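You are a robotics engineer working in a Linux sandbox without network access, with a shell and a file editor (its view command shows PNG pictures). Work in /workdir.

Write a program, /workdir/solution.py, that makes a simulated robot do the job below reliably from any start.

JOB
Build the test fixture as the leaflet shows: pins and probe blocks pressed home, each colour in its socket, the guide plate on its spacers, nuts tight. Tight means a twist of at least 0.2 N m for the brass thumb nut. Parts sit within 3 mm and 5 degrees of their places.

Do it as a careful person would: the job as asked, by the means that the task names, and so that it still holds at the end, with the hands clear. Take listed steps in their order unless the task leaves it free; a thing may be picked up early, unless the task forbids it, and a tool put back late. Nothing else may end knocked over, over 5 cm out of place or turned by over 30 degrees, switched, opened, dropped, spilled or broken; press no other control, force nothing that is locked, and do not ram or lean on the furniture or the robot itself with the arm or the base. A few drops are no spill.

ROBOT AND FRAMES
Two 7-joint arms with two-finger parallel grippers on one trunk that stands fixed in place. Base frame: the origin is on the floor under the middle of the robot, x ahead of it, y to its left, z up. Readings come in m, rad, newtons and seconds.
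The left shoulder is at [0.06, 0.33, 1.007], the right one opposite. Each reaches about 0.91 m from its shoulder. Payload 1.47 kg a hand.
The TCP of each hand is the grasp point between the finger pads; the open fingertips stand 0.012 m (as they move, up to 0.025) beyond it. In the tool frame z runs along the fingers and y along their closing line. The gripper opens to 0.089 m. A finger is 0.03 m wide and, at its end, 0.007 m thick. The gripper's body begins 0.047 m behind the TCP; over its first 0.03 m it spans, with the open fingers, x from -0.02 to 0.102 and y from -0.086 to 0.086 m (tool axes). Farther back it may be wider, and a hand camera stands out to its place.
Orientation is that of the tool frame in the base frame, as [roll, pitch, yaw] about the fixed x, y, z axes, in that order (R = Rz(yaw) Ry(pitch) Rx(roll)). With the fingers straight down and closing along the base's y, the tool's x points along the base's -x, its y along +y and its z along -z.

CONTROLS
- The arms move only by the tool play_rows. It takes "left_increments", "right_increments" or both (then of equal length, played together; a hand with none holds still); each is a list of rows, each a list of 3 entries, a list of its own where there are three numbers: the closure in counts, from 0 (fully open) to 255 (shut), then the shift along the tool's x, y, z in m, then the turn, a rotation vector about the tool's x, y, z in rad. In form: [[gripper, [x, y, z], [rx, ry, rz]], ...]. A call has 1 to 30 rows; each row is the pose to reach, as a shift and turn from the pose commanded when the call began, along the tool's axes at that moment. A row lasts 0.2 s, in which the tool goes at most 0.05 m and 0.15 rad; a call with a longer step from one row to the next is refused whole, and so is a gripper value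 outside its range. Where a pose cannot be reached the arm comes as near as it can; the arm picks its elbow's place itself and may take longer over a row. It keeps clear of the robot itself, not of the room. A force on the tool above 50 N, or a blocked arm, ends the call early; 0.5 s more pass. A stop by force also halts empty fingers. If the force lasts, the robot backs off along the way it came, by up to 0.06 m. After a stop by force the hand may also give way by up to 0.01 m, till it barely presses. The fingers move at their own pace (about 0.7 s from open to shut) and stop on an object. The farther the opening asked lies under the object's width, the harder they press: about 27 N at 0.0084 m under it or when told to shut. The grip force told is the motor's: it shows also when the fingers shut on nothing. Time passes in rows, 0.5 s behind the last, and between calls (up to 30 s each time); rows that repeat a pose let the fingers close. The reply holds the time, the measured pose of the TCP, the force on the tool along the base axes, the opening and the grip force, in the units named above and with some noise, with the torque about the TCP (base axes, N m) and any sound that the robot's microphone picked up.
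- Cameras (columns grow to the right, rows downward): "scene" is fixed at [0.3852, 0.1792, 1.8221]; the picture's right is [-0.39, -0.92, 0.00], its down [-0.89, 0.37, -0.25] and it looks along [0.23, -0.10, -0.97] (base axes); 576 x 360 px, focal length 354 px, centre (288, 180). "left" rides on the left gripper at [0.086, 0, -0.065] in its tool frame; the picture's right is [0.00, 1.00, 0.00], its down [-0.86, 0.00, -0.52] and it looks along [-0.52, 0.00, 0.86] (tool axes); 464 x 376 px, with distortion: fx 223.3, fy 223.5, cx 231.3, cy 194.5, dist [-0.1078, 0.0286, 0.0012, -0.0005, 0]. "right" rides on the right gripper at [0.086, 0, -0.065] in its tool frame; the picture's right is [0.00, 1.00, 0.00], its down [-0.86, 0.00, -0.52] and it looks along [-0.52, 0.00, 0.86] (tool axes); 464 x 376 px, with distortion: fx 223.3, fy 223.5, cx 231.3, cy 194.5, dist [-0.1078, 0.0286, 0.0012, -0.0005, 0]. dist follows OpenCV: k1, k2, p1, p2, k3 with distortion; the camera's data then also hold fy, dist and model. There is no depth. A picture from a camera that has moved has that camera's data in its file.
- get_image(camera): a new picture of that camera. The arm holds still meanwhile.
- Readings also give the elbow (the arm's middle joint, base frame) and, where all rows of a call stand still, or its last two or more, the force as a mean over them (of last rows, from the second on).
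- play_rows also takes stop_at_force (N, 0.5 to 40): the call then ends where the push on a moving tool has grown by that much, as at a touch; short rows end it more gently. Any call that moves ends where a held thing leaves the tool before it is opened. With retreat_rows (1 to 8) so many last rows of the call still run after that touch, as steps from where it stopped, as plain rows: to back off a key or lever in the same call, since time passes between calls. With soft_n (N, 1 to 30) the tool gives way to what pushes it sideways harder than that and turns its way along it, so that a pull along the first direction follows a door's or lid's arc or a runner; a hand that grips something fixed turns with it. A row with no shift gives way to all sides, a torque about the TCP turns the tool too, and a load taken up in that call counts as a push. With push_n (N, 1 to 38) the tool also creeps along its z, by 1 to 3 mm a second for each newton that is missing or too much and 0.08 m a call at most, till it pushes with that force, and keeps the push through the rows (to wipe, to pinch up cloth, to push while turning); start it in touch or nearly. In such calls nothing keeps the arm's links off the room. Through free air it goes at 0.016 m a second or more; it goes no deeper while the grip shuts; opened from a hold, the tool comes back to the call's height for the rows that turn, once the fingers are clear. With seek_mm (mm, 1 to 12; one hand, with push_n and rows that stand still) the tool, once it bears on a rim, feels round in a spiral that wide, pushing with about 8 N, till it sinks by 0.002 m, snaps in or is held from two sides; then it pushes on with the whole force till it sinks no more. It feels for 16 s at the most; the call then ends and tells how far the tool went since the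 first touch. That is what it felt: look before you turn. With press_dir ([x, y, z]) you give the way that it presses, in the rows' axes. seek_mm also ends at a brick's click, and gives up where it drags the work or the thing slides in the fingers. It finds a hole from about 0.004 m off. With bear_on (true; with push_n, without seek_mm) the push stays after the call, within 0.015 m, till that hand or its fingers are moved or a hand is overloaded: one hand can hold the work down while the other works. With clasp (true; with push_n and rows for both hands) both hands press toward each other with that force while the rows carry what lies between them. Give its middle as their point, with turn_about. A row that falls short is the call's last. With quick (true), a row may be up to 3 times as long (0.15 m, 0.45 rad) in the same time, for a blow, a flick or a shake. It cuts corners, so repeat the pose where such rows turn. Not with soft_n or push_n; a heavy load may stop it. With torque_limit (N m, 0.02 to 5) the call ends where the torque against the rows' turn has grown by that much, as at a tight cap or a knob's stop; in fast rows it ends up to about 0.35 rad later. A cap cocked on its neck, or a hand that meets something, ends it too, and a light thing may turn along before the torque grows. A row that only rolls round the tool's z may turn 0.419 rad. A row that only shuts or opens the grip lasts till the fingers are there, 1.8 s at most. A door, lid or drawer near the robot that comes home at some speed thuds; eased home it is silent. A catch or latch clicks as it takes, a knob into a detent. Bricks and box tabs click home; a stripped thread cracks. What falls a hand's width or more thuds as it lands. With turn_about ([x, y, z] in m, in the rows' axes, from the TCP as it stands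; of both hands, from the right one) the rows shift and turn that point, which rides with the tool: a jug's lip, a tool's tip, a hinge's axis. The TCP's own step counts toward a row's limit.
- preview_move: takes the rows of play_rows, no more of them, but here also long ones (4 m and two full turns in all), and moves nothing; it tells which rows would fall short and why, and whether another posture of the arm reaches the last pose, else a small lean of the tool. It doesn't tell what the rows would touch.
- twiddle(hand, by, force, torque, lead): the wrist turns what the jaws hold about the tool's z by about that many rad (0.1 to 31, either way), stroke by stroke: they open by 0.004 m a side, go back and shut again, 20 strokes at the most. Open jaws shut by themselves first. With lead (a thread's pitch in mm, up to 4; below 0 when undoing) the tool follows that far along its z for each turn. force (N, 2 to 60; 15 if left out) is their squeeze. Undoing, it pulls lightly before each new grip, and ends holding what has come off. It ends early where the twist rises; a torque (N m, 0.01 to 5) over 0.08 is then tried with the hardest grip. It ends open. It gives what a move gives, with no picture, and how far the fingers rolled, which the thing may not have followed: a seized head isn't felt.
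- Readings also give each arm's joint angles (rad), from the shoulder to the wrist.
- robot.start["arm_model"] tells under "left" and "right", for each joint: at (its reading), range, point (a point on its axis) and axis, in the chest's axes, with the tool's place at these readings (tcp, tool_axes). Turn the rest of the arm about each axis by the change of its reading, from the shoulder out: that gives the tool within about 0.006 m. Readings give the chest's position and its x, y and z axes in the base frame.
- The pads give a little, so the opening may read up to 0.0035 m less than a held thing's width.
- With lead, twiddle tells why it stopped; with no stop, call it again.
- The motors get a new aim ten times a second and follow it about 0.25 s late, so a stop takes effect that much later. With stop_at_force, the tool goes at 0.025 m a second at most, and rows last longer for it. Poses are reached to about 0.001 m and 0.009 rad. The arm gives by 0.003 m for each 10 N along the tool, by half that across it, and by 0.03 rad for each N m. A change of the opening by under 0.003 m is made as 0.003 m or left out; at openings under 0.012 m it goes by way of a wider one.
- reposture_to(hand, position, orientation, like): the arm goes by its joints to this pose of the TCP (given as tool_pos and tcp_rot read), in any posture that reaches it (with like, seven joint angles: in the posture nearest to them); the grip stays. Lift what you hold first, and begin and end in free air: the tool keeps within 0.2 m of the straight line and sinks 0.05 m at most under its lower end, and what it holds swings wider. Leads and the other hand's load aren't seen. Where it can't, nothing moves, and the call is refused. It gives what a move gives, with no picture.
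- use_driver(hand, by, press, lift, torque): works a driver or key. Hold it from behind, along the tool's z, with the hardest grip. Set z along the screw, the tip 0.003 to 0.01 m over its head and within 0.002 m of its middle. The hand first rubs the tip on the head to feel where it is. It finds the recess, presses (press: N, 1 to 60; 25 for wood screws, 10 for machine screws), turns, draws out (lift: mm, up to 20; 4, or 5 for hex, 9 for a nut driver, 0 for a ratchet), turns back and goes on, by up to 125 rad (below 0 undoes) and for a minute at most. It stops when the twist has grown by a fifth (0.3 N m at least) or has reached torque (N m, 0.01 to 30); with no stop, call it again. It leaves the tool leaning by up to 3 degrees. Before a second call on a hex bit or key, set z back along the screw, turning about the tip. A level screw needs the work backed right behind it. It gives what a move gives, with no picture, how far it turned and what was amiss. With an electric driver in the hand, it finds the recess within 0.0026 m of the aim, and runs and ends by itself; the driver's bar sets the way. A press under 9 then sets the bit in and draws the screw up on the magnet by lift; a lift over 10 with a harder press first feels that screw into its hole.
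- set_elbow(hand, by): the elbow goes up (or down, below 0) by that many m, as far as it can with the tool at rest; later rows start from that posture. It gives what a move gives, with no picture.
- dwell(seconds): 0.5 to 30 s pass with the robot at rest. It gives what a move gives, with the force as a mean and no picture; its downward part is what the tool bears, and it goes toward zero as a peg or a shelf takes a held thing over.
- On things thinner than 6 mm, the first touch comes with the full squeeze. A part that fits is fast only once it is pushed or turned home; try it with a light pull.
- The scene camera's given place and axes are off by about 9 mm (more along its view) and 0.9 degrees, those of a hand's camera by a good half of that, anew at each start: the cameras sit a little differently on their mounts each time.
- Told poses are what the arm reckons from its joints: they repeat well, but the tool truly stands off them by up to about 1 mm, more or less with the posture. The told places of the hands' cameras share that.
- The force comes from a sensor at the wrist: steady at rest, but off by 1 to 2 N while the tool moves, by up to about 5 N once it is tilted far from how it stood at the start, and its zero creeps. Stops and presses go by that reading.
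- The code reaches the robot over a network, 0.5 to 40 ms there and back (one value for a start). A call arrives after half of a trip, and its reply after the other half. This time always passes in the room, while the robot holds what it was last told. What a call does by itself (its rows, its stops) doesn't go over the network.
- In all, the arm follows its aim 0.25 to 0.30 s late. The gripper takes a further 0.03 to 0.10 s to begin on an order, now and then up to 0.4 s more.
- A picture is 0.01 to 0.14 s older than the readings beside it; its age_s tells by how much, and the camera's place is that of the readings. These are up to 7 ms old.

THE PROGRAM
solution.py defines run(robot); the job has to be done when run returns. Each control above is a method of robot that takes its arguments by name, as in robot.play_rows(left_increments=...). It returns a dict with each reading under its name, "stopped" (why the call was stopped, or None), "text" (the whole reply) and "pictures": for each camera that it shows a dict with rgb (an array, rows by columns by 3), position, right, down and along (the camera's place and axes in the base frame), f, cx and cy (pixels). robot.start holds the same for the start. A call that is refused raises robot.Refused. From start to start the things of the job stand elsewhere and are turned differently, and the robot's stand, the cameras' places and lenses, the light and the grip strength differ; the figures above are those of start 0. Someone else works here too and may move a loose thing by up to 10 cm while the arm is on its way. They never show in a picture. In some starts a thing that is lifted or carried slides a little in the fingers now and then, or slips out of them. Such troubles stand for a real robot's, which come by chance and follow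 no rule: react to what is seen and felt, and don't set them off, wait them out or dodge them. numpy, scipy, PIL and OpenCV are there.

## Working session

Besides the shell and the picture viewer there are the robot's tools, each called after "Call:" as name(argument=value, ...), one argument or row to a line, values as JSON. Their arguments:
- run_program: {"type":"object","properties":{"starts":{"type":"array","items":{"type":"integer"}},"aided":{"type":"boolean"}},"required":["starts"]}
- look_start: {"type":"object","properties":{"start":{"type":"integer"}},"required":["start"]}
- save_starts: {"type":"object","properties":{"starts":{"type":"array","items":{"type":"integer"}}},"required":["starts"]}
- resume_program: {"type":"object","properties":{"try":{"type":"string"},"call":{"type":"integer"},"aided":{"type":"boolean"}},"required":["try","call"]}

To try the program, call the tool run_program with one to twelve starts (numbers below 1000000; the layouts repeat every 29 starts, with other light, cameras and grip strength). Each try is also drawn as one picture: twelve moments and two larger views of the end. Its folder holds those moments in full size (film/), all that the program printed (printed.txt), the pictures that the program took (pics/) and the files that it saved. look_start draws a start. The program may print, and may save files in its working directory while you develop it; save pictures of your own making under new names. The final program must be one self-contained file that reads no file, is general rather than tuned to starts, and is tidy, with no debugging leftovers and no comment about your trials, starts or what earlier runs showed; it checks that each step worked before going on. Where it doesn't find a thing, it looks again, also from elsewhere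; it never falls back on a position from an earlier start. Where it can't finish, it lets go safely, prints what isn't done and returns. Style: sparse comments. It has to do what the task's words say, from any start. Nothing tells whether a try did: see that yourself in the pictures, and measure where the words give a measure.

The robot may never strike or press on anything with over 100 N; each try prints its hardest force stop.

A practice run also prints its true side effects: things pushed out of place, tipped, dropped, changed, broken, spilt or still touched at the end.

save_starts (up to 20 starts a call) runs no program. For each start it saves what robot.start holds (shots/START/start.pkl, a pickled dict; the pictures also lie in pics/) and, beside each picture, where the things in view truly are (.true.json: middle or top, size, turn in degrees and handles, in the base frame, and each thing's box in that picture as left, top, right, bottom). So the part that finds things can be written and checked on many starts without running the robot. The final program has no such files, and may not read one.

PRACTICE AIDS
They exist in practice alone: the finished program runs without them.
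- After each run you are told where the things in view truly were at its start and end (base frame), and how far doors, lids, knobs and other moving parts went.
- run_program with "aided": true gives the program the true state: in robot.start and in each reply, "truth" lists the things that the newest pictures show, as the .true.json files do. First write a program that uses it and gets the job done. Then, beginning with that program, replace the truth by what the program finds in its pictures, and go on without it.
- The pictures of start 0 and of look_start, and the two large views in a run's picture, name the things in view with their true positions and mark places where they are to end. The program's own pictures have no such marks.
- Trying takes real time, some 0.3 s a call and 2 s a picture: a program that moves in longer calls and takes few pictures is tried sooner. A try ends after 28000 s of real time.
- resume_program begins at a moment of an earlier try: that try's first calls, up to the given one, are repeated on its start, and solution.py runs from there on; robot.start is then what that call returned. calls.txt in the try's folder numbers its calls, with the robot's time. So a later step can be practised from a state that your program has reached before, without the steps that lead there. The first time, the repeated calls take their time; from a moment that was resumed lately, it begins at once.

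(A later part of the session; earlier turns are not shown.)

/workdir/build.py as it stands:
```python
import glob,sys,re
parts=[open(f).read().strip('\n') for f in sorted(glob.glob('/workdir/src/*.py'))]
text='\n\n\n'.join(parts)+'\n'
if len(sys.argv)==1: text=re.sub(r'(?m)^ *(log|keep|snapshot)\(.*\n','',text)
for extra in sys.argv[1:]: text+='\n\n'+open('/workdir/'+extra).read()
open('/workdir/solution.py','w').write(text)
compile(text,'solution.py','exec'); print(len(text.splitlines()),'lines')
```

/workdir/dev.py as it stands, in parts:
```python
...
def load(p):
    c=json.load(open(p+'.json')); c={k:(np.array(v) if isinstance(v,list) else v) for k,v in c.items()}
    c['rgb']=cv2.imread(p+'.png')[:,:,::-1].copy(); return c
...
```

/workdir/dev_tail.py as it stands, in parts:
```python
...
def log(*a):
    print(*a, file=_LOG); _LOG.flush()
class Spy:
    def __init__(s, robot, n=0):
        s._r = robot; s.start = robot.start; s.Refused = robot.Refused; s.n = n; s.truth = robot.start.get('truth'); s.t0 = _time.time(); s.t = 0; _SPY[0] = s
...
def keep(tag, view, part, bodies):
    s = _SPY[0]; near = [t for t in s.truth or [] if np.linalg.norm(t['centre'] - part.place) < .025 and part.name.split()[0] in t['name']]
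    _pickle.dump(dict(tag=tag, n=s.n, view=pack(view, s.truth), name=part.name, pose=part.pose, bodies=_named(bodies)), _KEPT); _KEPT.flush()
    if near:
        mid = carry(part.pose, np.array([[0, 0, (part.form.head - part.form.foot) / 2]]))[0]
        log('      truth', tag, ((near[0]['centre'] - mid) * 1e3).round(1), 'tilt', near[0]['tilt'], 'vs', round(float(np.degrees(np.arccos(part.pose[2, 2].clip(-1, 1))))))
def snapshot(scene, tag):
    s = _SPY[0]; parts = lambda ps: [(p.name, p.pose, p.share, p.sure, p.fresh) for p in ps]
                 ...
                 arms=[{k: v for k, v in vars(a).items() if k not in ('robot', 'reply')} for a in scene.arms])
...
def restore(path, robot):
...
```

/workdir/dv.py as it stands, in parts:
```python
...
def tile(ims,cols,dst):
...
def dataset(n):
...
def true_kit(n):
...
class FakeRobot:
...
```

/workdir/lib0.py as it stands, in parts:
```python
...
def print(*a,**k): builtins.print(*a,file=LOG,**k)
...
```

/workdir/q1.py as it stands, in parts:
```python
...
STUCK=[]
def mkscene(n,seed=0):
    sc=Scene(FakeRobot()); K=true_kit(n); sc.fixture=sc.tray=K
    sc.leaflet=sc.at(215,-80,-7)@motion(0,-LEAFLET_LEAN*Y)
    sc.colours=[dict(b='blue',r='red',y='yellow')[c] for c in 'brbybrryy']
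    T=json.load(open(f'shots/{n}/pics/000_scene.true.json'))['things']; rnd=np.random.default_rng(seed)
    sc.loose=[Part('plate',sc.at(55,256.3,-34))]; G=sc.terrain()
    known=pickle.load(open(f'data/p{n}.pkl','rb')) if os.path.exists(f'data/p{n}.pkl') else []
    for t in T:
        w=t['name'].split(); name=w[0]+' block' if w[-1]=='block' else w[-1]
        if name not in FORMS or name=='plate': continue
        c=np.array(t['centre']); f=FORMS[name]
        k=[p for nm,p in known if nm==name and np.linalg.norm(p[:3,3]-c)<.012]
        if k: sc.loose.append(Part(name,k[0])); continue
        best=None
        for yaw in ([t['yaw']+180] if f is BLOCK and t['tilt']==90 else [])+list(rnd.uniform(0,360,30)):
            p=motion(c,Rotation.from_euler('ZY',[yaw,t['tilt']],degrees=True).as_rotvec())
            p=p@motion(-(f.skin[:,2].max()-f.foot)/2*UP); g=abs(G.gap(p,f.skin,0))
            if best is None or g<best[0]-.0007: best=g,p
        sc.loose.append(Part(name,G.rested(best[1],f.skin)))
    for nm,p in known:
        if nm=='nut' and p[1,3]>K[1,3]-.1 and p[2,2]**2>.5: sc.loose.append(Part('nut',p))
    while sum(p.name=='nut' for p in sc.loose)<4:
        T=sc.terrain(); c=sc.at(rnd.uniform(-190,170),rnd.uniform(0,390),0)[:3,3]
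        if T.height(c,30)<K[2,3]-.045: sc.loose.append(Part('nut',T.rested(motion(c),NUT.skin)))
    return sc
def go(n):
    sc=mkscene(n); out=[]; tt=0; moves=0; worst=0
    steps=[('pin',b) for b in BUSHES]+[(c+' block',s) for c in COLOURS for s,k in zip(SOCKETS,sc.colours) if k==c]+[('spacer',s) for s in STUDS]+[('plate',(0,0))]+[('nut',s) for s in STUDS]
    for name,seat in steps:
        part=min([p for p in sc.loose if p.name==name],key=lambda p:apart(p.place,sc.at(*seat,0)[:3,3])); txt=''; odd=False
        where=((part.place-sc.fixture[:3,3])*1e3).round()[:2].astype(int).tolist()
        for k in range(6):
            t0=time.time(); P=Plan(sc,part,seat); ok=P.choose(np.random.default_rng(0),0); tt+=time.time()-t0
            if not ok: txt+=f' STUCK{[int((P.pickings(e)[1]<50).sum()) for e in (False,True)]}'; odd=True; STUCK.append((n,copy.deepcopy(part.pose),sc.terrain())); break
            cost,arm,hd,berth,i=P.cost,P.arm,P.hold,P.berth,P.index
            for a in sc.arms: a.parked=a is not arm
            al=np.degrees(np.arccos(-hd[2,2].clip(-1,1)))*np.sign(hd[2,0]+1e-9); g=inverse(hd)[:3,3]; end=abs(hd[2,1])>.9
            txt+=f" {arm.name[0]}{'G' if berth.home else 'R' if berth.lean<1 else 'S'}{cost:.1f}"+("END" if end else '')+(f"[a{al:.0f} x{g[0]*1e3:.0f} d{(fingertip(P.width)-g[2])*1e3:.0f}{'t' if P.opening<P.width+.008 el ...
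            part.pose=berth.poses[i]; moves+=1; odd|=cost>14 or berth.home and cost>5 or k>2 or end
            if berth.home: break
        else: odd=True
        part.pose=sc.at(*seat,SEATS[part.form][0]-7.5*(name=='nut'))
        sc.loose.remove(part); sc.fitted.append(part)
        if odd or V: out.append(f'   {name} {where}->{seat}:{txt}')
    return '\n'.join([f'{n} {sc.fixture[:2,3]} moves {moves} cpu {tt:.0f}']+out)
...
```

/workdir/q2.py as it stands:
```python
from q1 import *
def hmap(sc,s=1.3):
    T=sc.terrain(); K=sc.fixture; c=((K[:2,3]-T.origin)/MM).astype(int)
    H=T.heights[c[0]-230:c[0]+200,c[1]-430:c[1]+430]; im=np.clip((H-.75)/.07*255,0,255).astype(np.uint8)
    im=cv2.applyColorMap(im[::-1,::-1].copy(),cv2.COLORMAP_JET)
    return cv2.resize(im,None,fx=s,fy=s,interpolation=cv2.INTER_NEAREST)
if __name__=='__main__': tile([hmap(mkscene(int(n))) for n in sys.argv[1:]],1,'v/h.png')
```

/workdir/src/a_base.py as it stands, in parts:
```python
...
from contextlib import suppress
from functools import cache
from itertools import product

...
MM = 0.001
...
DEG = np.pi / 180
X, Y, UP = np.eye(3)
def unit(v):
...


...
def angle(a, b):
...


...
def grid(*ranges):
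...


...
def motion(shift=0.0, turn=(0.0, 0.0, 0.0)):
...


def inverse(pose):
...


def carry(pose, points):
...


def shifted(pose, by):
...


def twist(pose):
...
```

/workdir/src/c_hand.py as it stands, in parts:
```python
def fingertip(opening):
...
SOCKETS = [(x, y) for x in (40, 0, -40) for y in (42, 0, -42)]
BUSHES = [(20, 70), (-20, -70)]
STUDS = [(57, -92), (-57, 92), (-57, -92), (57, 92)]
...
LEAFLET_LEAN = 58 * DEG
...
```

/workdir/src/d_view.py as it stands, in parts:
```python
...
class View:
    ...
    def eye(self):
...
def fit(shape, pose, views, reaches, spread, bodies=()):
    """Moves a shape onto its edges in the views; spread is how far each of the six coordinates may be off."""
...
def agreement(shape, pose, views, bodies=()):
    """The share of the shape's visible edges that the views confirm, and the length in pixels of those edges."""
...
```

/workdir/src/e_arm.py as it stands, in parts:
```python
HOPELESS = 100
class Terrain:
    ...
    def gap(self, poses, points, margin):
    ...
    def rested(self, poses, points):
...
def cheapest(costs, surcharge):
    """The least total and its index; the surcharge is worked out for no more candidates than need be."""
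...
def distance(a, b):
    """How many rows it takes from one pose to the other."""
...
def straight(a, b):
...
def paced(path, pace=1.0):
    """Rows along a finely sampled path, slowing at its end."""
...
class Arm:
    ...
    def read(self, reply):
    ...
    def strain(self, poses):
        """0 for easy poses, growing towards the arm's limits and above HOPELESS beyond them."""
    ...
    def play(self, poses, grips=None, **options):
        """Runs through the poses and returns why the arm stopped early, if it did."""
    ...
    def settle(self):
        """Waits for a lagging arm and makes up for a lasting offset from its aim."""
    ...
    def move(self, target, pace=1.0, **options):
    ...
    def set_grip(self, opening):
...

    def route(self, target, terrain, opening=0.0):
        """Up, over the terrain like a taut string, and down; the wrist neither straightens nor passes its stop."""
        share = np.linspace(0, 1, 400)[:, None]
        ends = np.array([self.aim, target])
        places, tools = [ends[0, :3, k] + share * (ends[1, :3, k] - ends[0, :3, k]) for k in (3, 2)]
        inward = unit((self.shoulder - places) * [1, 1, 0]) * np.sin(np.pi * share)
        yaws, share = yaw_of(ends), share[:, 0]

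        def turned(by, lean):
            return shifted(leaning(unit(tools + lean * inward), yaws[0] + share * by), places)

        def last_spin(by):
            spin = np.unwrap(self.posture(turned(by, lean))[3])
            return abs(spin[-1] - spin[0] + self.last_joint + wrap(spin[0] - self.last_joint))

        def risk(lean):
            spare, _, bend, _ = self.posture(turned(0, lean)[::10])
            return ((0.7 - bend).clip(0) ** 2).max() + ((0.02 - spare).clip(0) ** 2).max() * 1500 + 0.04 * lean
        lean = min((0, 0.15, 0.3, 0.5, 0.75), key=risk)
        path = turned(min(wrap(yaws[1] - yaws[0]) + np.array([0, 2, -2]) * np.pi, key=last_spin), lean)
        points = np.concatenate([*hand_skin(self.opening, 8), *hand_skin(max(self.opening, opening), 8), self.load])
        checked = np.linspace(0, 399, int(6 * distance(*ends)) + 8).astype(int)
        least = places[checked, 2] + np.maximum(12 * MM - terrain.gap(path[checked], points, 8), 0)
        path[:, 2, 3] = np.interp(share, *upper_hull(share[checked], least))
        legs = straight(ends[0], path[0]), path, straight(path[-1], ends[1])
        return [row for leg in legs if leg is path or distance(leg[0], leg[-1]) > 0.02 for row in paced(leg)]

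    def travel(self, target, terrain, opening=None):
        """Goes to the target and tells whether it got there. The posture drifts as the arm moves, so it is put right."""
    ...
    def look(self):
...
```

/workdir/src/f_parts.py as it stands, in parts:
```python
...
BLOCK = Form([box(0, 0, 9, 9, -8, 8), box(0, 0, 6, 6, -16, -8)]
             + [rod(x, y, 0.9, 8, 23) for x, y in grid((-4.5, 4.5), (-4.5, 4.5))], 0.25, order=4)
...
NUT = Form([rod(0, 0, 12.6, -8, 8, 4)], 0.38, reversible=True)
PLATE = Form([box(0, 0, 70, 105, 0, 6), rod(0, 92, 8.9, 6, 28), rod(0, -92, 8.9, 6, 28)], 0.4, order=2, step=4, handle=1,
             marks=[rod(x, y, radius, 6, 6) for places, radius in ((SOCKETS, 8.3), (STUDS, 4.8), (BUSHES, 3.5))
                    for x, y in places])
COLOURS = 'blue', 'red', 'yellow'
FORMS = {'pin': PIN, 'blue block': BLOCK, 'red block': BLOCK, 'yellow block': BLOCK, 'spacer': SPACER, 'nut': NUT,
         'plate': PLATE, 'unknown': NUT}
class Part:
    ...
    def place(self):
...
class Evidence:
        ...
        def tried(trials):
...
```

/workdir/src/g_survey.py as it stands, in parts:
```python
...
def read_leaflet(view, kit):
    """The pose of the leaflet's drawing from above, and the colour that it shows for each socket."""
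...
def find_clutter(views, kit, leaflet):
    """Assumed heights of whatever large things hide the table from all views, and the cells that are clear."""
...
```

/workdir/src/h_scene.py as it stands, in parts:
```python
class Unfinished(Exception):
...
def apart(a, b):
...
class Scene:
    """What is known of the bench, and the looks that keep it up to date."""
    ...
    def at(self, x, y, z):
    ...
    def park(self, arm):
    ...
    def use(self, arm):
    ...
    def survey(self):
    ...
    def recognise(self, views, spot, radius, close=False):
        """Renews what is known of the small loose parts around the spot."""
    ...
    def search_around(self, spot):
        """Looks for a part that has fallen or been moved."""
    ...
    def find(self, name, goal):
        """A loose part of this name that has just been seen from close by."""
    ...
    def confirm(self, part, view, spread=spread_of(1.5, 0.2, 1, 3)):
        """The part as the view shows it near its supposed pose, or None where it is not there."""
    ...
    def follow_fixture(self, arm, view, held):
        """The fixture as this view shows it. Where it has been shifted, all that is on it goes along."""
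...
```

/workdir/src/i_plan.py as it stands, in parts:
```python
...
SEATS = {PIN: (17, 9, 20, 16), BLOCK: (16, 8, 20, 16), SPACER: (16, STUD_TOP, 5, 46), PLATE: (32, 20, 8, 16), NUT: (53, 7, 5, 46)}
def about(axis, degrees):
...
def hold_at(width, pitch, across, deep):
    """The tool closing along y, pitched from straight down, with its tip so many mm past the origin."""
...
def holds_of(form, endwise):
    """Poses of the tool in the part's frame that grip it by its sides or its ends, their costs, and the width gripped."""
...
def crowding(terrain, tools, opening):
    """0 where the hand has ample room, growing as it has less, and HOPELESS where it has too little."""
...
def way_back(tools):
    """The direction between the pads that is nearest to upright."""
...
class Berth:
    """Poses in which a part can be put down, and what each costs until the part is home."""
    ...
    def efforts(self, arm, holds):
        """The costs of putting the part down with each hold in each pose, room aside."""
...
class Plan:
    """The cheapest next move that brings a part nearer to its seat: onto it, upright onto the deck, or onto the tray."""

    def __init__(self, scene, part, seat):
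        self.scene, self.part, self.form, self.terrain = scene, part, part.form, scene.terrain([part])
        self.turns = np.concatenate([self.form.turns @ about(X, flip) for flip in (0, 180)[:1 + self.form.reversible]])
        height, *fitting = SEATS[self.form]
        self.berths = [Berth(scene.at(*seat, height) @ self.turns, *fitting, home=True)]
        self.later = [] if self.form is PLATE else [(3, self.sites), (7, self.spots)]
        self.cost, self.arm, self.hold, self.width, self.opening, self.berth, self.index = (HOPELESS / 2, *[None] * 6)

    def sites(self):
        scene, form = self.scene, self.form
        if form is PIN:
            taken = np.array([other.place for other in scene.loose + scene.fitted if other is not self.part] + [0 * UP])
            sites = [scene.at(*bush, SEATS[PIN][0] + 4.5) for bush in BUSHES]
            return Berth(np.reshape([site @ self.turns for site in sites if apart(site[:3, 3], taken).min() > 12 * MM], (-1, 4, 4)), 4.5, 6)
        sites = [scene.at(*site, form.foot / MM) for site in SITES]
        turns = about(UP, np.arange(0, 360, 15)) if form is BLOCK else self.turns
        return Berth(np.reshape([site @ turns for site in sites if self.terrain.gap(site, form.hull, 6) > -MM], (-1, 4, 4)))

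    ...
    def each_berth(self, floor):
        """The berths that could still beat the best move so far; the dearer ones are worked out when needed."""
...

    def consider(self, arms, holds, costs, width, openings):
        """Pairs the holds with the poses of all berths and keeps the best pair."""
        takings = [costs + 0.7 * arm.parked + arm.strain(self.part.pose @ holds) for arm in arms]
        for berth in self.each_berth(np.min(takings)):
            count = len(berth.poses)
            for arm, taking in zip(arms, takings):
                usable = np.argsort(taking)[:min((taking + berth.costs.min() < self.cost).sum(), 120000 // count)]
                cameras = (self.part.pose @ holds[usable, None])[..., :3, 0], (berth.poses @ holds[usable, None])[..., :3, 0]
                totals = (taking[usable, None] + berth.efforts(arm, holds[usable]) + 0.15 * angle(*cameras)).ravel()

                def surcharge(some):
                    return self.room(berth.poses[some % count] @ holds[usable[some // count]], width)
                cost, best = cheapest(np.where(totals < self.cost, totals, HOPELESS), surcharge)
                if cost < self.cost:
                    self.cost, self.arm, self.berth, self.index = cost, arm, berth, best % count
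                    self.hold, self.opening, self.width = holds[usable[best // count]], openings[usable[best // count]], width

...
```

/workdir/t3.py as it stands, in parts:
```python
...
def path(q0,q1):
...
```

```bash
cd /workdir && grep -v "^  #\|spot" runs/025_start0/log.txt | cut -c1-900; cat > p8.py <<'E'
from dv import *
import sys
for n in map(int,sys.argv[1:]):
    wide,views,K,tr,st=dataset(n); sc=Scene(FakeRobot()); sc.fixture=sc.tray=K
    sc.leaflet=next(r for v in views[::-1] if (r:=read_leaflet(v,K)))[0]
    sc.clutter,sc.clear=find_clutter([wide]+views,K,sc.leaflet)
    sc.loose=[Part('plate',sc.at(55,256.3,-34))]
    sc.recognise(views,K[:3,3],.6)
    pickle.dump([(p.name,p.pose,p.share) for p in sc.loose],open(f'data/s{n}.pkl','wb'))
    print(n,[((p.place-K[:3,3])*1e3).round()[:2].astype(int).tolist()+[round(p.share*100)] for p in sc.loose if p.name=='nut'],flush=True)
E
export OMP_NUM_THREADS=1; (nohup python3 p8.py 1 3 4 5 6 7 8 9 10 > /tmp/s1.txt 2>&1 &) ; (nohup python3 p8.py 11 12 13 14 15 16 19 20 25 > /tmp/s2.txt 2>&1 &)
```

```text
   acquaint left [0.6947 0.0302 0.8051] [0.72, 0.69, 0.74, 0.73]
   acquaint right [0.6955 0.0297 0.8037] [0.74, 0.77, 0.78, 0.77]
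   plate [ 55.  255.8 -33.5] [ 0.002 -0.002 -3.141] 0.84 7135
   seen [('nut', [-130.0, 384.0, -46.0], 0.59), ('blue block', [-62.0, -263.0, -37.0], 0.46), ('blue block', [-146.0, -283.0, -37.0], 0.46), ('spacer', [-68.0, 390.0, -38.0], 0.74), ('yellow block', [117.0, -321.0, -37.0], 0.51), ('yellow block', [-152.0, -14.0, -38.0], 0.36), ('nut', [160.0, 281.0, -46.0], 0.79), ('red block', [56.0, -362.0, -37.0], 0.37), ('nut', [-195.0, 270.0, -48.0], 0.48), ('blue block', [-193.0, -84.0, -44.0], 0.35), ('spacer', [-195.0, 227.0, -38.0], 0.63), ('nut', [-142.0, 109.0, -37.0], 0.76), ('yellow block', [4.0, -148.0, -37.0], 0.52), ('pin', [76.0, 412.0, -40.0], 0.16), ('red block', [-123.0, -382.0, -41.0], 0.28), ('nut', [-160.0, 32.0, -31.0], 0.43), ('red block', [122.0, 68.0, -36.0], 0.39), ('pin', [96.0, -444.0, -47.0], 0.19), ('pin', [-76.0, -212.0, -39.0], 0.32), ('pin', [92.0, -488.0, -46.0], 0.21), ('pin', [108.0, -583.0, -38.0], 0.26), ('spacer',
== survey call 78 t=105 real=190
```

```bash
cd /workdir && grep -n "twid" runs/018_start10/log.txt runs/017_start10/log.txt runs/018_start10/printed.txt | cut -c1-420 | head; grep -n "row" runs/017_start10/log.txt | cut -c1-250 | tail -5; cat /tmp/s1.txt /tmp/s2.txt
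```

```text
runs/018_start10/log.txt:147:twidd [2919] t=482.1 l p=[0.648, -0.1062, 0.8726] F=[0.4, 0.1, 0.0] op=0.0384 the twist at the wrist rose to the torque asked for {'fingers rolled': 0.017, 'strokes': 2}
runs/018_start10/log.txt:150:twidd [2936] t=493.7 l p=[0.6484, -0.106, 0.8722] F=[0.3, -0.2, 0.0] op=0.0384 the twist at the wrist rose to the torque asked for {'fingers rolled': 0.017, 'strokes': 2}
runs/017_start10/log.txt:1:twidd [2447] t=283.6 l p=[0.5373, 0.0736, 0.8718] F=[0.1, -0.3, -0.3] op=0.0401 the twist at the wrist rose to the torque asked for {'fingers rolled': 0.349, 'strokes': 2}
runs/017_start10/log.txt:4:twidd [2466] t=295.0 l p=[0.5372, 0.0737, 0.8718] F=[0.3, -0.1, -0.5] op=0.0379 the twist at the wrist rose to the torque asked for {'fingers rolled': 0.017, 'strokes': 2}
runs/017_start10/log.txt:7:twidd [2484] t=304.1 l p=[0.5366, 0.0707, 0.8717] F=[0.1, -0.2, -0.3] op=0.0377  {'fingers rolled': 3.002, 'strokes': 2}
1 [[-199, 205, 41], [-160, -8, 39], [-126, 294, 72], [116, -31, 65], [-161, 44, 38]]
11 [[-193, 366, 62], [-160, -35, 44], [-84, 292, 69], [-164, 292, 57], [-162, 40, 52]]
```

```bash
cd /workdir && python3 - <<'E'
s=open('src/i_plan.py').read()
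a=s.index("    def consider("); 
s=s[:a]+'''    def consider(self, takings, holds, width, openings, failures=()):
        """Pairs the holds, at their costs for each arm, with the poses of all berths and keeps the best pair."""
        for berth in self.each_berth(min(taking.min() for taking in takings.values())):
            count = len(berth.poses)
            doubt = sum(2.5 * (distance(berth.poses, failed) < 0.5) + 2 * (apart(berth.poses[:, :3, 3], failed[:3, 3]) < 10 * MM)
                        for failed in failures)
            for arm, taking in takings.items():
                usable = np.argsort(taking)[:min((taking + berth.costs.min() < self.cost).sum(), 120000 // count)]
                cameras = (self.part.pose @ holds[usable, None])[..., :3, 0], (berth.poses @ holds[usable, None])[..., :3, 0]
                totals = (taking[usable, None] + berth.efforts(arm, holds[usable]) + doubt + 0.15 * angle(*cameras)).ravel()

                def surcharge(some):
                    return self.room(berth.poses[some % count] @ holds[usable[some // count]], width)
                cost, best = cheapest(np.where(totals < self.cost, totals, HOPELESS), surcharge)
                if cost < self.cost:
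                    self.cost, self.arm, self.berth, self.target = cost, arm, berth, berth.poses[best % count]
                    self.hold, self.opening, self.width = holds[usable[best // count]], openings[usable[best // count]], width

    def pickings(self, endwise):
        """The holds that there is room for where the part lies, their costs, the width and the openings to come with."""
        holds, costs, width = holds_of(self.form, endwise)
        tools = self.part.pose @ holds
        costs = costs + 6 * tools[:, 2, 1] ** 2 + HOPELESS * ((tools[:, 2, 2] > -0.55) | (np.abs(tools[:, 2, 1]) > 0.6))
        costs[costs < HOPELESS] += crowding(self.terrain, tools[costs < HOPELESS], width) / 2
        holds, tools, costs = (each[costs < HOPELESS / 2] for each in (holds, tools, costs))
        openings = width + np.array([12, 6]) * MM
        room = np.array([crowding(self.terrain, tools, opening) for opening in openings]) + [[0], [0.8]]
        askew = np.abs(tools[:, 2, 1]) > 0.1
        room[:, askew] += crowding(self.terrain, shifted(tools[askew], 15 * MM * way_back(tools[askew])), openings[1]) / 2
        return holds, costs + room.min(0), width, openings[room.argmin(0)]

    def takings(self, holds, costs):
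        """What the holds cost each arm. After failures a whim is added, so that something else is tried."""
        costs = costs + self.whim * (1 + np.sin(holds[:, :3].reshape(-1, 12) @ self.mood))
        return {arm: costs + 0.7 * arm.parked + arm.strain(self.part.pose @ holds) for arm in self.scene.arms}

    def consider_shoves(self):
        """Fingers set loosely round the top of a part that is hemmed in, and a shift that takes it into the open."""
        width = 2 * self.form.half[1]
        pitch, across, deep, shift = grid(np.arange(-180, 180, 10), (-6, 0, 6), np.arange(-4, 2), (-24, -16, -10, 10, 16, 24)).T
        holds = (self.form.turns[:, None] @ hold_at(width, pitch, across, deep)).reshape(-1, 4, 4)
        tools = self.part.pose @ holds
        level = (tools[:, 2, 2] < -0.85) & (np.abs(tools[:, 2, 1]) < 0.14)
        deep, shift = (np.tile(each, len(self.form.turns))[level] for each in (deep, shift))
        holds, tools = holds[level], tools[level]
        shifts = unit(tools[:, :3, 1] * [1, 1, 0]) * shift[:, None] * MM

        def surcharge(some):
            lower = shifts[some] * 0.8 + np.outer(deep[some] - 3, UP) * MM
            gaps = [self.terrain.gap(shifted(self.part.pose, share * shifts[some]), self.form.skin, 0) for share in (0, 0.5, 1)]
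            room = crowding(self.terrain, tools[some], width + 6 * MM) + crowding(self.terrain, shifted(tools[some], shifts[some]), width + 6 * MM)
            return room + crowding(self.terrain, shifted(tools[some], lower), width + 8 * MM).clip(max=12) + HOPELESS * (np.min(gaps, 0) < gaps[0] - 2 * MM)
        for arm, taking in self.takings(holds, 17 - 0.6 * deep + 0.04 * np.abs(shift)).items():
            cost, best = cheapest(taking, surcharge)
            if cost < self.cost:
                self.cost, self.arm, self.hold, self.opening, self.shove = cost, arm, holds[best], width + 6 * MM, shifts[best]

    def choose(self):
        for endwise, floor in ((False, 0), (True, 8 if self.form is BLOCK else 4))[:1 if self.form is PLATE else 2]:
            if floor < self.cost:
                holds, costs, width, openings = self.pickings(endwise)
                if len(holds):
                    self.consider(self.takings(holds, costs + floor), holds, width, openings)
        if self.cost > 18 and self.form is not PLATE:
            self.consider_shoves()
        return self.arm is not None
'''
old=s[s.index("    def __init__(self, scene, part, seat):"):s.index("    def sites(self):")]
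new='''    def __init__(self, scene, part, seat, failures=0):
        self.scene, self.part, self.form, self.seat, self.terrain = scene, part, part.form, seat, scene.terrain([part])
        self.whim, self.mood = min(0.7 * failures, 4), np.random.default_rng(failures).normal(size=12) * np.tile([2, 2, 4, 60], 3)
        self.turns = np.concatenate([self.form.turns @ about(X, flip) for flip in (0, 180)[:1 + self.form.reversible]])
        height, *fitting = SEATS[self.form]
        self.berths = [Berth(scene.at(*seat, height) @ self.turns, *fitting, home=True)]
        self.later = [] if self.form is PLATE else [(3, self.sites), (7, self.spots)]
        self.cost = HOPELESS / 2
        self.arm = self.hold = self.width = self.opening = self.berth = self.target = self.shove = None

'''
s=s.replace(old,new)
open('src/i_plan.py','w').write(s)
E
cat > src/j_work.py <<'E'
HOVER = 45 * MM
LEAD = 1.25 * MM
NUT_OPENING, NUT_HOME, NUT_TORQUE = 34 * MM, 46, 0.32


def approach(scene, plan):
    """Brings the open hand down around the part, and tells whether it got there."""
    arm, part = plan.arm, plan.part
    back = way_back(part.pose @ plan.hold)
    scene.use(arm)
    if not arm.travel(shifted(part.pose @ plan.hold, HOVER * back), scene.terrain(), plan.opening):
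        return False
    seen = scene.confirm(part, arm.look())
    if seen is None or apart(seen.place, part.place) > 4 * MM:
        return False
    part.pose = shifted(part.pose, (seen.place - part.place) * [1, 1, 0])
    tool = part.pose @ plan.hold
    arm.move(shifted(tool, 32 * MM * back))
    if arm.move(tool, stop_at_force=5):
        arm.move(shifted(arm.pose, 0.7 * MM * back))
    log('   approach off', ((arm.pose - tool)[:3, 3] * 1e3).round(1))
    return (arm.pose - tool)[:3, 3] @ back < 2.5 * MM


def withdraw(arm, way=HOVER):
    return arm.move(shifted(arm.aim, way * way_back(arm.aim)))


def holding(plan):
    return abs(plan.arm.opening - plan.width) < 3.5 * MM


def take(scene, plan):
    """Grips the part and lifts it, or shoves it into the open; tells whether the hand now holds it."""
    arm, part = plan.arm, plan.part
    if approach(scene, plan):
        if plan.shove is not None:
            arm.move(shifted(arm.aim, plan.shove), stop_at_force=6)
            part.pose = shifted(part.pose, 0.85 * plan.shove)
        else:
            arm.set_grip(plan.width - 9 * MM)
            if holding(plan):
                slip = (inverse(part.pose @ plan.hold) @ arm.pose)[:3, 3] * [1, 0, 1]
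                plan.hold = plan.hold @ motion(slip)
                arm.load = carry(inverse(plan.hold), part.form.hull)
                scene.loose.remove(part)
                withdraw(arm, 25 * MM)
                return True
            arm.set_grip(plan.opening)
    withdraw(arm)
    return False


def hold_seen(plan, view):
    """The hold as the hand's camera shows it."""
    form, inside = plan.form, copy(view)
    inside.carrier, grip = np.eye(4), inverse(plan.hold)
    spread = np.array([2, 0.5, 2.5, 0, 0, 0]) * MM + np.array([0, 0, 0, 1.5, 4, 1.5]) * DEG
    seen = fit(form.shape, grip, [inside], (8, 5, 3, 2, 1), spread)
    share = agreement(form.shape, seen, [inside])[0]
    keep('hand', view, Part(plan.part.name, view.carrier @ grip), [])
    log('   in hand', ((seen - grip)[:3, 3] * 1e3).round(1), (twist(seen @ inverse(grip)) / DEG).round(1), round(share, 2))
    return inverse(seen) if share > form.enough else plan.hold


def lower(plan, pose):
    """Lets the held part down into its berth at this pose, and tells whether it got there."""
    arm, berth, tool = plan.arm, plan.berth, pose @ plan.hold

    def above():
        return arm.pose[2, 3] - tool[2, 3]

    def press(seek):
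        options = {'seek_mm': 3} if seek else {}
        arm.play([arm.aim] * (3 if seek else 8), push_n=berth.force, press_dir=(-arm.pose[2, :3]).tolist(), **options)
        log('   pressed', seek, round(above() * 1e3, 1))
    arm.move(shifted(tool, (berth.sink + 5 * MM) * UP))
    arm.settle()
    arm.move(shifted(tool, (0 if berth.force and not berth.home else -4 * MM) * UP), stop_at_force=4)
    log('   lowered', round(above() * 1e3, 1))
    if berth.force > 10 and above() < berth.sink - 2.5 * MM:
        press(False)
    if berth.force and above() > 2 * MM and holding(plan):
        press(True)
    return above() < 3 * MM and holding(plan)


def let_go(scene, plan, pose):
    arm, part = plan.arm, plan.part
    arm.set_grip(plan.width + 8 * MM)
    arm.load = arm.load[:0]
    part.pose = pose
    scene.loose.append(part)
    withdraw(arm)
    seen = scene.confirm(part, arm.look())
    part.fresh = seen is not None and (plan.berth.home or not plan.berth.force)
    if seen:
        part.pose = shifted(pose, (seen.place - part.place) * [1, 1, 0])


def deliver(scene, plan):
    """Carries the held part to its berth, or to another if need be; tells whether it went into its seat."""
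    arm, part, failures = plan.arm, plan.part, []
    for _ in range(7):
        arrived = arm.travel(shifted(plan.target @ plan.hold, (plan.berth.sink + 12 * MM) * UP), plan.terrain)
        if not holding(plan):
            break
        view, before = arm.look(), scene.fixture
        hold, plan.hold = plan.hold, hold_seen(plan, view)
        arm.load = carry(inverse(plan.hold), part.form.hull)
        seen = scene.follow_fixture(arm, view, [(part.shape, arm.pose @ inverse(plan.hold))])
        if arrived and scene.fixture is before and distance(arm.aim, view.carrier) < 0.5 > distance(hold, plan.hold):
            pose = seen @ inverse(before) @ plan.target
            if lower(plan, pose):
                let_go(scene, plan, pose)
                return plan.berth.home
            if not holding(plan):
                break
            failures.append(plan.target)
            arm.move(shifted(arm.aim, (plan.berth.sink + 12 * MM) * UP))
        revised = Plan(scene, part, plan.seat)
        revised.consider({arm: np.zeros(1)}, plan.hold[None], plan.width, [plan.opening], failures)
        plan = revised if revised.arm else plan
        log('   revised', round(revised.cost, 1), plan.target[:3, 3])
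    put_back(scene, plan)
    return False


def put_back(scene, plan):
    """Returns the held part to where it lay, or looks for it where it has fallen."""
    arm = plan.arm
    if holding(plan):
        plan.berth = Berth(plan.part.pose[None])
        arm.travel(shifted(plan.part.pose @ plan.hold, 20 * MM * UP), scene.terrain())
    if holding(plan):
        lower(plan, plan.part.pose)
        let_go(scene, plan, arm.pose @ inverse(plan.hold))
    else:
        arm.load, arm.aim = arm.load[:0], arm.pose
        withdraw(arm)
        scene.search_around((arm.pose @ inverse(plan.hold))[:3, 3])


def seated(scene, part, seat):
    off = inverse(scene.at(*seat, SEATS[part.form][0])) @ part.pose
    log('   seated?', (off[:3, 3] * 1e3).round(1), round(angle(off[:3, 2], UP) / DEG, 1))
    return np.linalg.norm(off[:3, 3]) < 3.5 * MM and abs(off[2, 2]) > np.cos(6 * DEG)


def fit_part(scene, name, seat):
    """Brings a part of this name into the seat, move by move, and returns it."""
    failures, pressed = 0, False
    for _ in range(16):
        part = scene.find(name, scene.at(*seat, 0)[:3, 3])
        if pressed and seated(scene, part, seat):
            scene.loose.remove(part)
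            scene.fitted.append(part)
            return part
        for other in scene.loose:
            other.fresh = False
        plan = Plan(scene, part, seat, failures)
        chosen = plan.choose()
        log('>> plan', name, ((part.place - scene.fixture[:3, 3]) * 1e3).round(), describe(plan))
        taken = chosen and take(scene, plan)
        pressed = taken and deliver(scene, plan)
        failures += not taken
    raise Unfinished(f'a {name} could not be brought into place')


def stance(scene, nut):
    """The arm and hold that run the nut down soonest, the turns between which they work, and the turn of a row."""
    turns, terrain, width, options = np.arange(0, 720, 5), scene.terrain([nut]), 2 * NUT.half[1], []
    for pitch in (0, 6, -6, 12, -12, 18, -18, 24, -24):
        hold = hold_at(width, pitch, 0, 5 - 15 * abs(np.sin(pitch * DEG)))
        tools = motion(np.r_[nut.place[:2], scene.fixture[2, 3] + NUT_HOME * MM]) @ about(UP, -turns) @ hold
        free = np.tile(crowding(terrain, tools[:72], NUT_OPENING) < HOPELESS, 2)
        for arm in scene.arms:
            ends = np.flatnonzero(np.r_[True, ~free | (arm.strain(tools) > 0.8), True])
            longest = np.diff(ends).argmax()
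            first, last = ends[longest] * 5 * DEG, min(ends[longest + 1] - 2, ends[longest] + 62) * 5 * DEG
            step = 0.14 if pitch else 0.4
            if last > first + 0.3:
                options.append((4 / (last - first) + 0.4 / step + 0.2 * arm.parked + 0.03 * abs(pitch), arm, hold, first, last, step))
    if not options:
        raise Unfinished('a nut is out of reach')
    return min(options, key=lambda option: option[0])[1:]


def tighten(scene, nut, stud):
    """Turns the nut in strokes till it resists, then to its torque; tells whether it is tight."""
    arm, hold, first, last, step = stance(scene, nut)
    log('>> stance', arm.name, np.round([angle(hold[:3, 2], -UP) / DEG, first, last], 2))
    centre, turn, total = nut.place.copy(), first, 0.0

    def tool(turn, start=None):
        return motion(centre - (0 if start is None else LEAD * (turn - start) / (2 * np.pi)) * UP, -turn * UP) @ hold

    def between(start, end):
        return np.linspace(start, end, int(abs(end - start) / step) + 2)[1:]
    scene.use(arm)
    arm.travel(shifted(tool(first), HOVER * UP), scene.terrain(), NUT_OPENING)
    centre[:2] = (scene.follow_fixture(arm, arm.look(), []) @ motion(np.r_[stud, 0] * MM))[:2, 3]
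    arm.travel(shifted(tool(first), 25 * MM * UP), scene.terrain())
    tight = False
    if not arm.move(tool(first), stop_at_force=6) or arm.pose[2, 3] < tool(first)[2, 3] + 3 * MM:
        while total < 22 * np.pi and not tight:
            rows = [arm.aim, *paced(straight(arm.aim, tool(turn))), *map(tool, between(turn, first)), tool(first), tool(first)]
            arm.play(rows, [NUT_OPENING] * (len(rows) - 1) + [0])
            if abs(arm.opening - 2 * NUT.half[1]) > 4 * MM:
                break
            resisted = arm.play([tool(each, first) for each in between(first, last)], torque_limit=0.13)
            middle = (first + last) / 2
            turn = middle - twist(arm.pose @ inverse(tool(middle)))[2]
            total += max(turn - first, 0.5)
            centre[2] = max(centre[2] - LEAD * (turn - first) / (2 * np.pi), scene.fixture[2, 3] + NUT_HOME * MM)
            if resisted or total > 15 * np.pi:
                tight = 'rose to the torque' in (arm.twiddle(by=0.6, lead=LEAD / MM, torque=NUT_TORQUE) or '')
        arm.set_grip(NUT_OPENING)
    withdraw(arm)
    nut.pose = motion(centre)
    log('   turns', round(total / 6.283, 2), tight)
    return tight


def steps_of(colours):
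    blocks = [(colour + ' block', socket) for colour in COLOURS for socket, shown in zip(SOCKETS, colours) if shown == colour]
    return ([('pin', bush) for bush in BUSHES] + blocks + [('spacer', stud) for stud in STUDS]
            + [('plate', (0, 0))] + [('nut', stud) for stud in STUDS])


def assemble(scene, steps):
    while steps:
        name, seat = steps[0]
        snapshot(scene, len(scene.fitted))
        part = fit_part(scene, name, seat)
        if name == 'nut' and not any(tighten(scene, part, seat) for _ in range(3)):
            raise Unfinished('a nut does not get tight')
        steps.pop(0)
E
python3 - <<'E'
def sub(path, old, new):
    s=open(path).read()
    assert s.count(old)==1, (path, old, s.count(old))
    open(path,'w').write(s.replace(old,new))
import os; os.chdir('/workdir')
sub('src/a_base.py','from functools import cache\n','from copy import copy\nfrom functools import cache\n')
sub('src/e_arm.py','''    def route(self''','''    def twiddle(self, **options):
        self.read(self.robot.twiddle(hand=self.name, **options))
        self.aim, self.grip = self.pose, self.opening
        return self.reply['stopped']

    def route(self''')
s=open('q1.py').read()
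a=s.index("def mkscene"); b=s.index("def go(")
s=s[:a]+'''def mkscene(n,seed=0):
    if os.path.exists(f'data/snap{n}.pkl'):
        sc=restore(f'data/snap{n}.pkl',None); known=[(p.name,p.pose,p.share) for p in sc.loose]; K=sc.fixture
    else:
        sc=Scene(FakeRobot()); K=true_kit(n); sc.fixture=sc.tray=K
        sc.leaflet=sc.at(215,-80,-7)@motion(0,-LEAFLET_LEAN*Y); known=pickle.load(open(f'data/s{n}.pkl','rb'))
    sc.colours=[dict(b='blue',r='red',y='yellow')[c] for c in 'brbybrryy']
    T=json.load(open(f'shots/{n}/pics/000_scene.true.json'))['things']; rnd=np.random.default_rng(seed)
    sc.loose=[Part('plate',sc.at(55,256.3,-34))]; G=sc.terrain()
    for t in T:
        w=t['name'].split(); name=w[0]+' block' if w[-1]=='block' else w[-1]
        if name not in FORMS or name=='plate': continue
        c=np.array(t['centre']); f=FORMS[name]
        k=[p for nm,p,_ in known if nm==name and np.linalg.norm(p[:3,3]-c)<.012]
        if k: sc.loose.append(Part(name,k[0])); continue
        best=None
        for yaw in ([t['yaw']+180] if f is BLOCK and t['tilt']==90 else [])+list(rnd.uniform(0,360,30)):
            p=motion(c,Rotation.from_euler('ZY',[yaw,t['tilt']],degrees=True).as_rotvec())
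            p=p@motion(-(f.head-f.foot)/2*UP); g=abs(G.gap(p,f.skin,0))
            if best is None or g<best[0]-.0007: best=g,p
        sc.loose.append(Part(name,G.rested(best[1],f.skin))); sc.loose[-1].guess=1
    nuts=sorted([(s,p) for nm,p,s in known if nm=='nut' and min(apart(p[:3,3],q.place) for q in sc.loose)>.018],key=lambda k:-k[0])
    sc.loose+=[Part('nut',p) for s,p in nuts[:4]]
    return sc
'''+s[b:]
s=s.replace("P.choose(np.random.default_rng(0),0)","P.choose()").replace("STUCK.append((n,copy.deepcopy(part.pose),sc.terrain())); ","")
a=s.index("            cost,arm,hd,berth,i="); b=s.index("            if berth.home: break")
s=s[:a]+'''            for a in sc.arms: a.parked=a is not P.arm
            txt+=' '+describe(P,V); moves+=1
            if P.shove is not None: part.pose=shifted(part.pose,P.shove*.85); odd=True; continue
            berth=P.berth; part.pose=P.target; odd|=P.cost>14 or berth.home and P.cost>5 or k>2 or abs(P.hold[2,1])>.9
'''+s[b:]
s=s.replace("        part=min([p for p in sc.loose if p.name==name]","        if not any(p.name==name for p in sc.loose): continue\n        part=min([p for p in sc.loose if p.name==name]").replace("f'   {name} {where}","f'   {name}{\"?\"*hasattr(part,\"guess\")} {where}")
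open('q1.py','w').write(s)
s=open('dev_tail.py').read()
s+='''def describe(P, full=True):
    if P.arm is None: return 'NONE'
    hd = P.hold; g = inverse(hd)[:3, 3]; al = np.degrees(np.arccos(-hd[2, 2].clip(-1, 1))) * np.sign(hd[2, 0] + 1e-9); w = P.width or P.opening - .006
    kind = 'SHOVE' if P.shove is not None else 'G' if P.berth.home else 'R' if P.berth.lean < 1 else 'S'
    return f"{P.arm.name[0]}{kind}{P.cost:.1f}" + 'END' * bool(abs(hd[2, 1]) > .9) + (f"[a{al:.0f} x{g[0]*1e3:.0f} d{(fingertip(w)-g[2])*1e3:.0f}{'t' if P.opening < w + .008 else ''}]" if full else '')
'''
open('dev_tail.py','w').write(s)
s=open('dv.py').read()
s+='''import pickle as _pickle, zlib as _zlib
_t=open('/workdir/dev_tail.py').read(); exec(_t[_t.index('def restore'):])
'''
open('dv.py','w').write(s)
E
sed -i "s/f'   {name}{\"?\"\*hasattr(part,\"guess\")} {where}/'   '+'?'*hasattr(part,'guess')+f'{name} {where}/" q1.py
cp runs/025_start0/snap_survey.pkl data/snap0.pkl; cp runs/025_start2/snap_survey.pkl data/snap2.pkl; cat /tmp/s1.txt /tmp/s2.txt; OMP_NUM_THREADS=1 timeout 200 python3 q1.py 0 2
```

```text
1 [[-199, 205, 41], [-160, -8, 39], [-126, 294, 72], [116, -31, 65], [-161, 44, 38]]
3 [[-196, 46, 67], [-193, 4, 46], [-194, 127, 50], [-169, 287, 59]]
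11 [[-193, 366, 62], [-160, -35, 44], [-84, 292, 69], [-164, 292, 57], [-162, 40, 52]]
12 [[-160, -35, 42], [-40, -386, 58], [-44, 176, 69], [-108, 100, 68]]
0 [0.69 0.03] moves 28 cpu 48
   pin [-2, -176]->(20, 70): STUCK[0, 0]
   red block [122, 68]->(40, 0): STUCK[455, 50]
2 [0.69 0.03] moves 32 cpu 58
   pin [116, -256]->(-20, -70): rR14.3END rS5.0 rG0.3
   red block [148, -169]->(40, 0): rG5.6
```

```bash
cd /workdir && cat > dev_full.py <<'E'
def run(robot):
    import json
    cfg = json.load(open('/workdir/cfg.json')); spy = Spy(robot); steps = None
    try:
        if cfg.get('snap'):
            scene = restore('/workdir/' + cfg['snap'], spy)
        else:
            scene = Scene(spy); scene.survey()
        steps = steps_of(scene.colours)[len(scene.fitted):][:cfg.get('steps', 99)]
        assemble(scene, steps)
        snapshot(scene, 'end')
        for arm in scene.arms: scene.park(arm)
    except Exception as e:
        log(_tb.format_exc()); print('FAILED', repr(e)[:200])
    print('left', steps and len(steps), 't', round(spy.t), 'real', round(_time.time() - spy.t0))
E
echo '{"steps": 4}' > cfg.json; python3 build.py dev_tail.py dev_full.py
```

```text
1701 lines
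```

Call:
run_program(
  starts=[10],
  aided=true,
)

```text
start 10: the program ran to its end; ended at 487 s after 303 calls; force stops 0; side effects: none; picture: runs/026_start10/film.png
truly, at the start (base frame, m): green guide plate middle [0.65, 0.236, 0.784], turned -90.0 degrees; white spacer middle [0.509, 0.122, 0.774], turned 78.0 degrees; white spacer middle [0.42, 0.091, 0.774], turned 27.0 degrees; white spacer middle [0.425, 0.302, 0.774], turned -135.0 degrees; white spacer middle [0.462, -0.176, 0.774], turned -148.0 degrees; blue probe block middle [0.734, -0.273, 0.767], turned 172.0 degrees; red probe block middle [0.584, -0.401, 0.761], turned -25.0 degrees; blue probe block middle [0.634, -0.37, 0.767], turned 128.0 degrees; yellow probe block middle [0.405, -0.214, 0.761], turned -178.0 degrees; blue probe block middle [0.73, -0.135, 0.767], turned -3.0 degrees; red probe block middle [0.716, -0.335, 0.767], turned -74.0 degrees; red probe block middle [0.452, -0.33, 0.767], turned 175.0 degrees; yellow probe block middle [0.394, 0.0, 0.759], turned -164.0 degrees; yellow probe block middle [0.405, -0.1, 0.763], turned -154.0 degrees; tooling pin middle [0.465, -0.111, 0.765], turned 81.0 degrees; tooling pin middle [0.523, -0.166, 0.765], turned 74.0 degrees
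truly, at the end (base frame, m): green guide plate middle [0.65, 0.236, 0.784], turned -90.0 degrees; white spacer middle [0.509, 0.122, 0.774], turned 78.0 degrees; white spacer middle [0.42, 0.091, 0.774], turned 27.0 degrees; white spacer middle [0.425, 0.302, 0.774], turned -135.0 degrees; white spacer middle [0.462, -0.176, 0.774], turned -148.0 degrees; blue probe block middle [0.734, -0.273, 0.767], turned 172.0 degrees; red probe block middle [0.584, -0.401, 0.761], turned -24.0 degrees; blue probe block middle [0.635, -0.063, 0.825], turned 2.0 degrees; yellow probe block middle [0.405, -0.214, 0.761], turned -178.0 degrees; blue probe block middle [0.635, 0.022, 0.824], turned 0.0 degrees; red probe block middle [0.716, -0.335, 0.767], turned -74.0 degrees; red probe block middle [0.452, -0.33, 0.767], turned 175.0 degrees; yellow probe block middle [0.394, 0.0, 0.759], turned -164.0 degrees; yellow probe block middle [0.406, -0.099, 0.761], turned -156.0 degrees; tooling pin middle [0.598, -0.003, 0.811], turned 98.0 degrees; tooling pin middle [0.577, -0.09, 0.832], turned -88.0 degrees
left [] t 487 real 851
```

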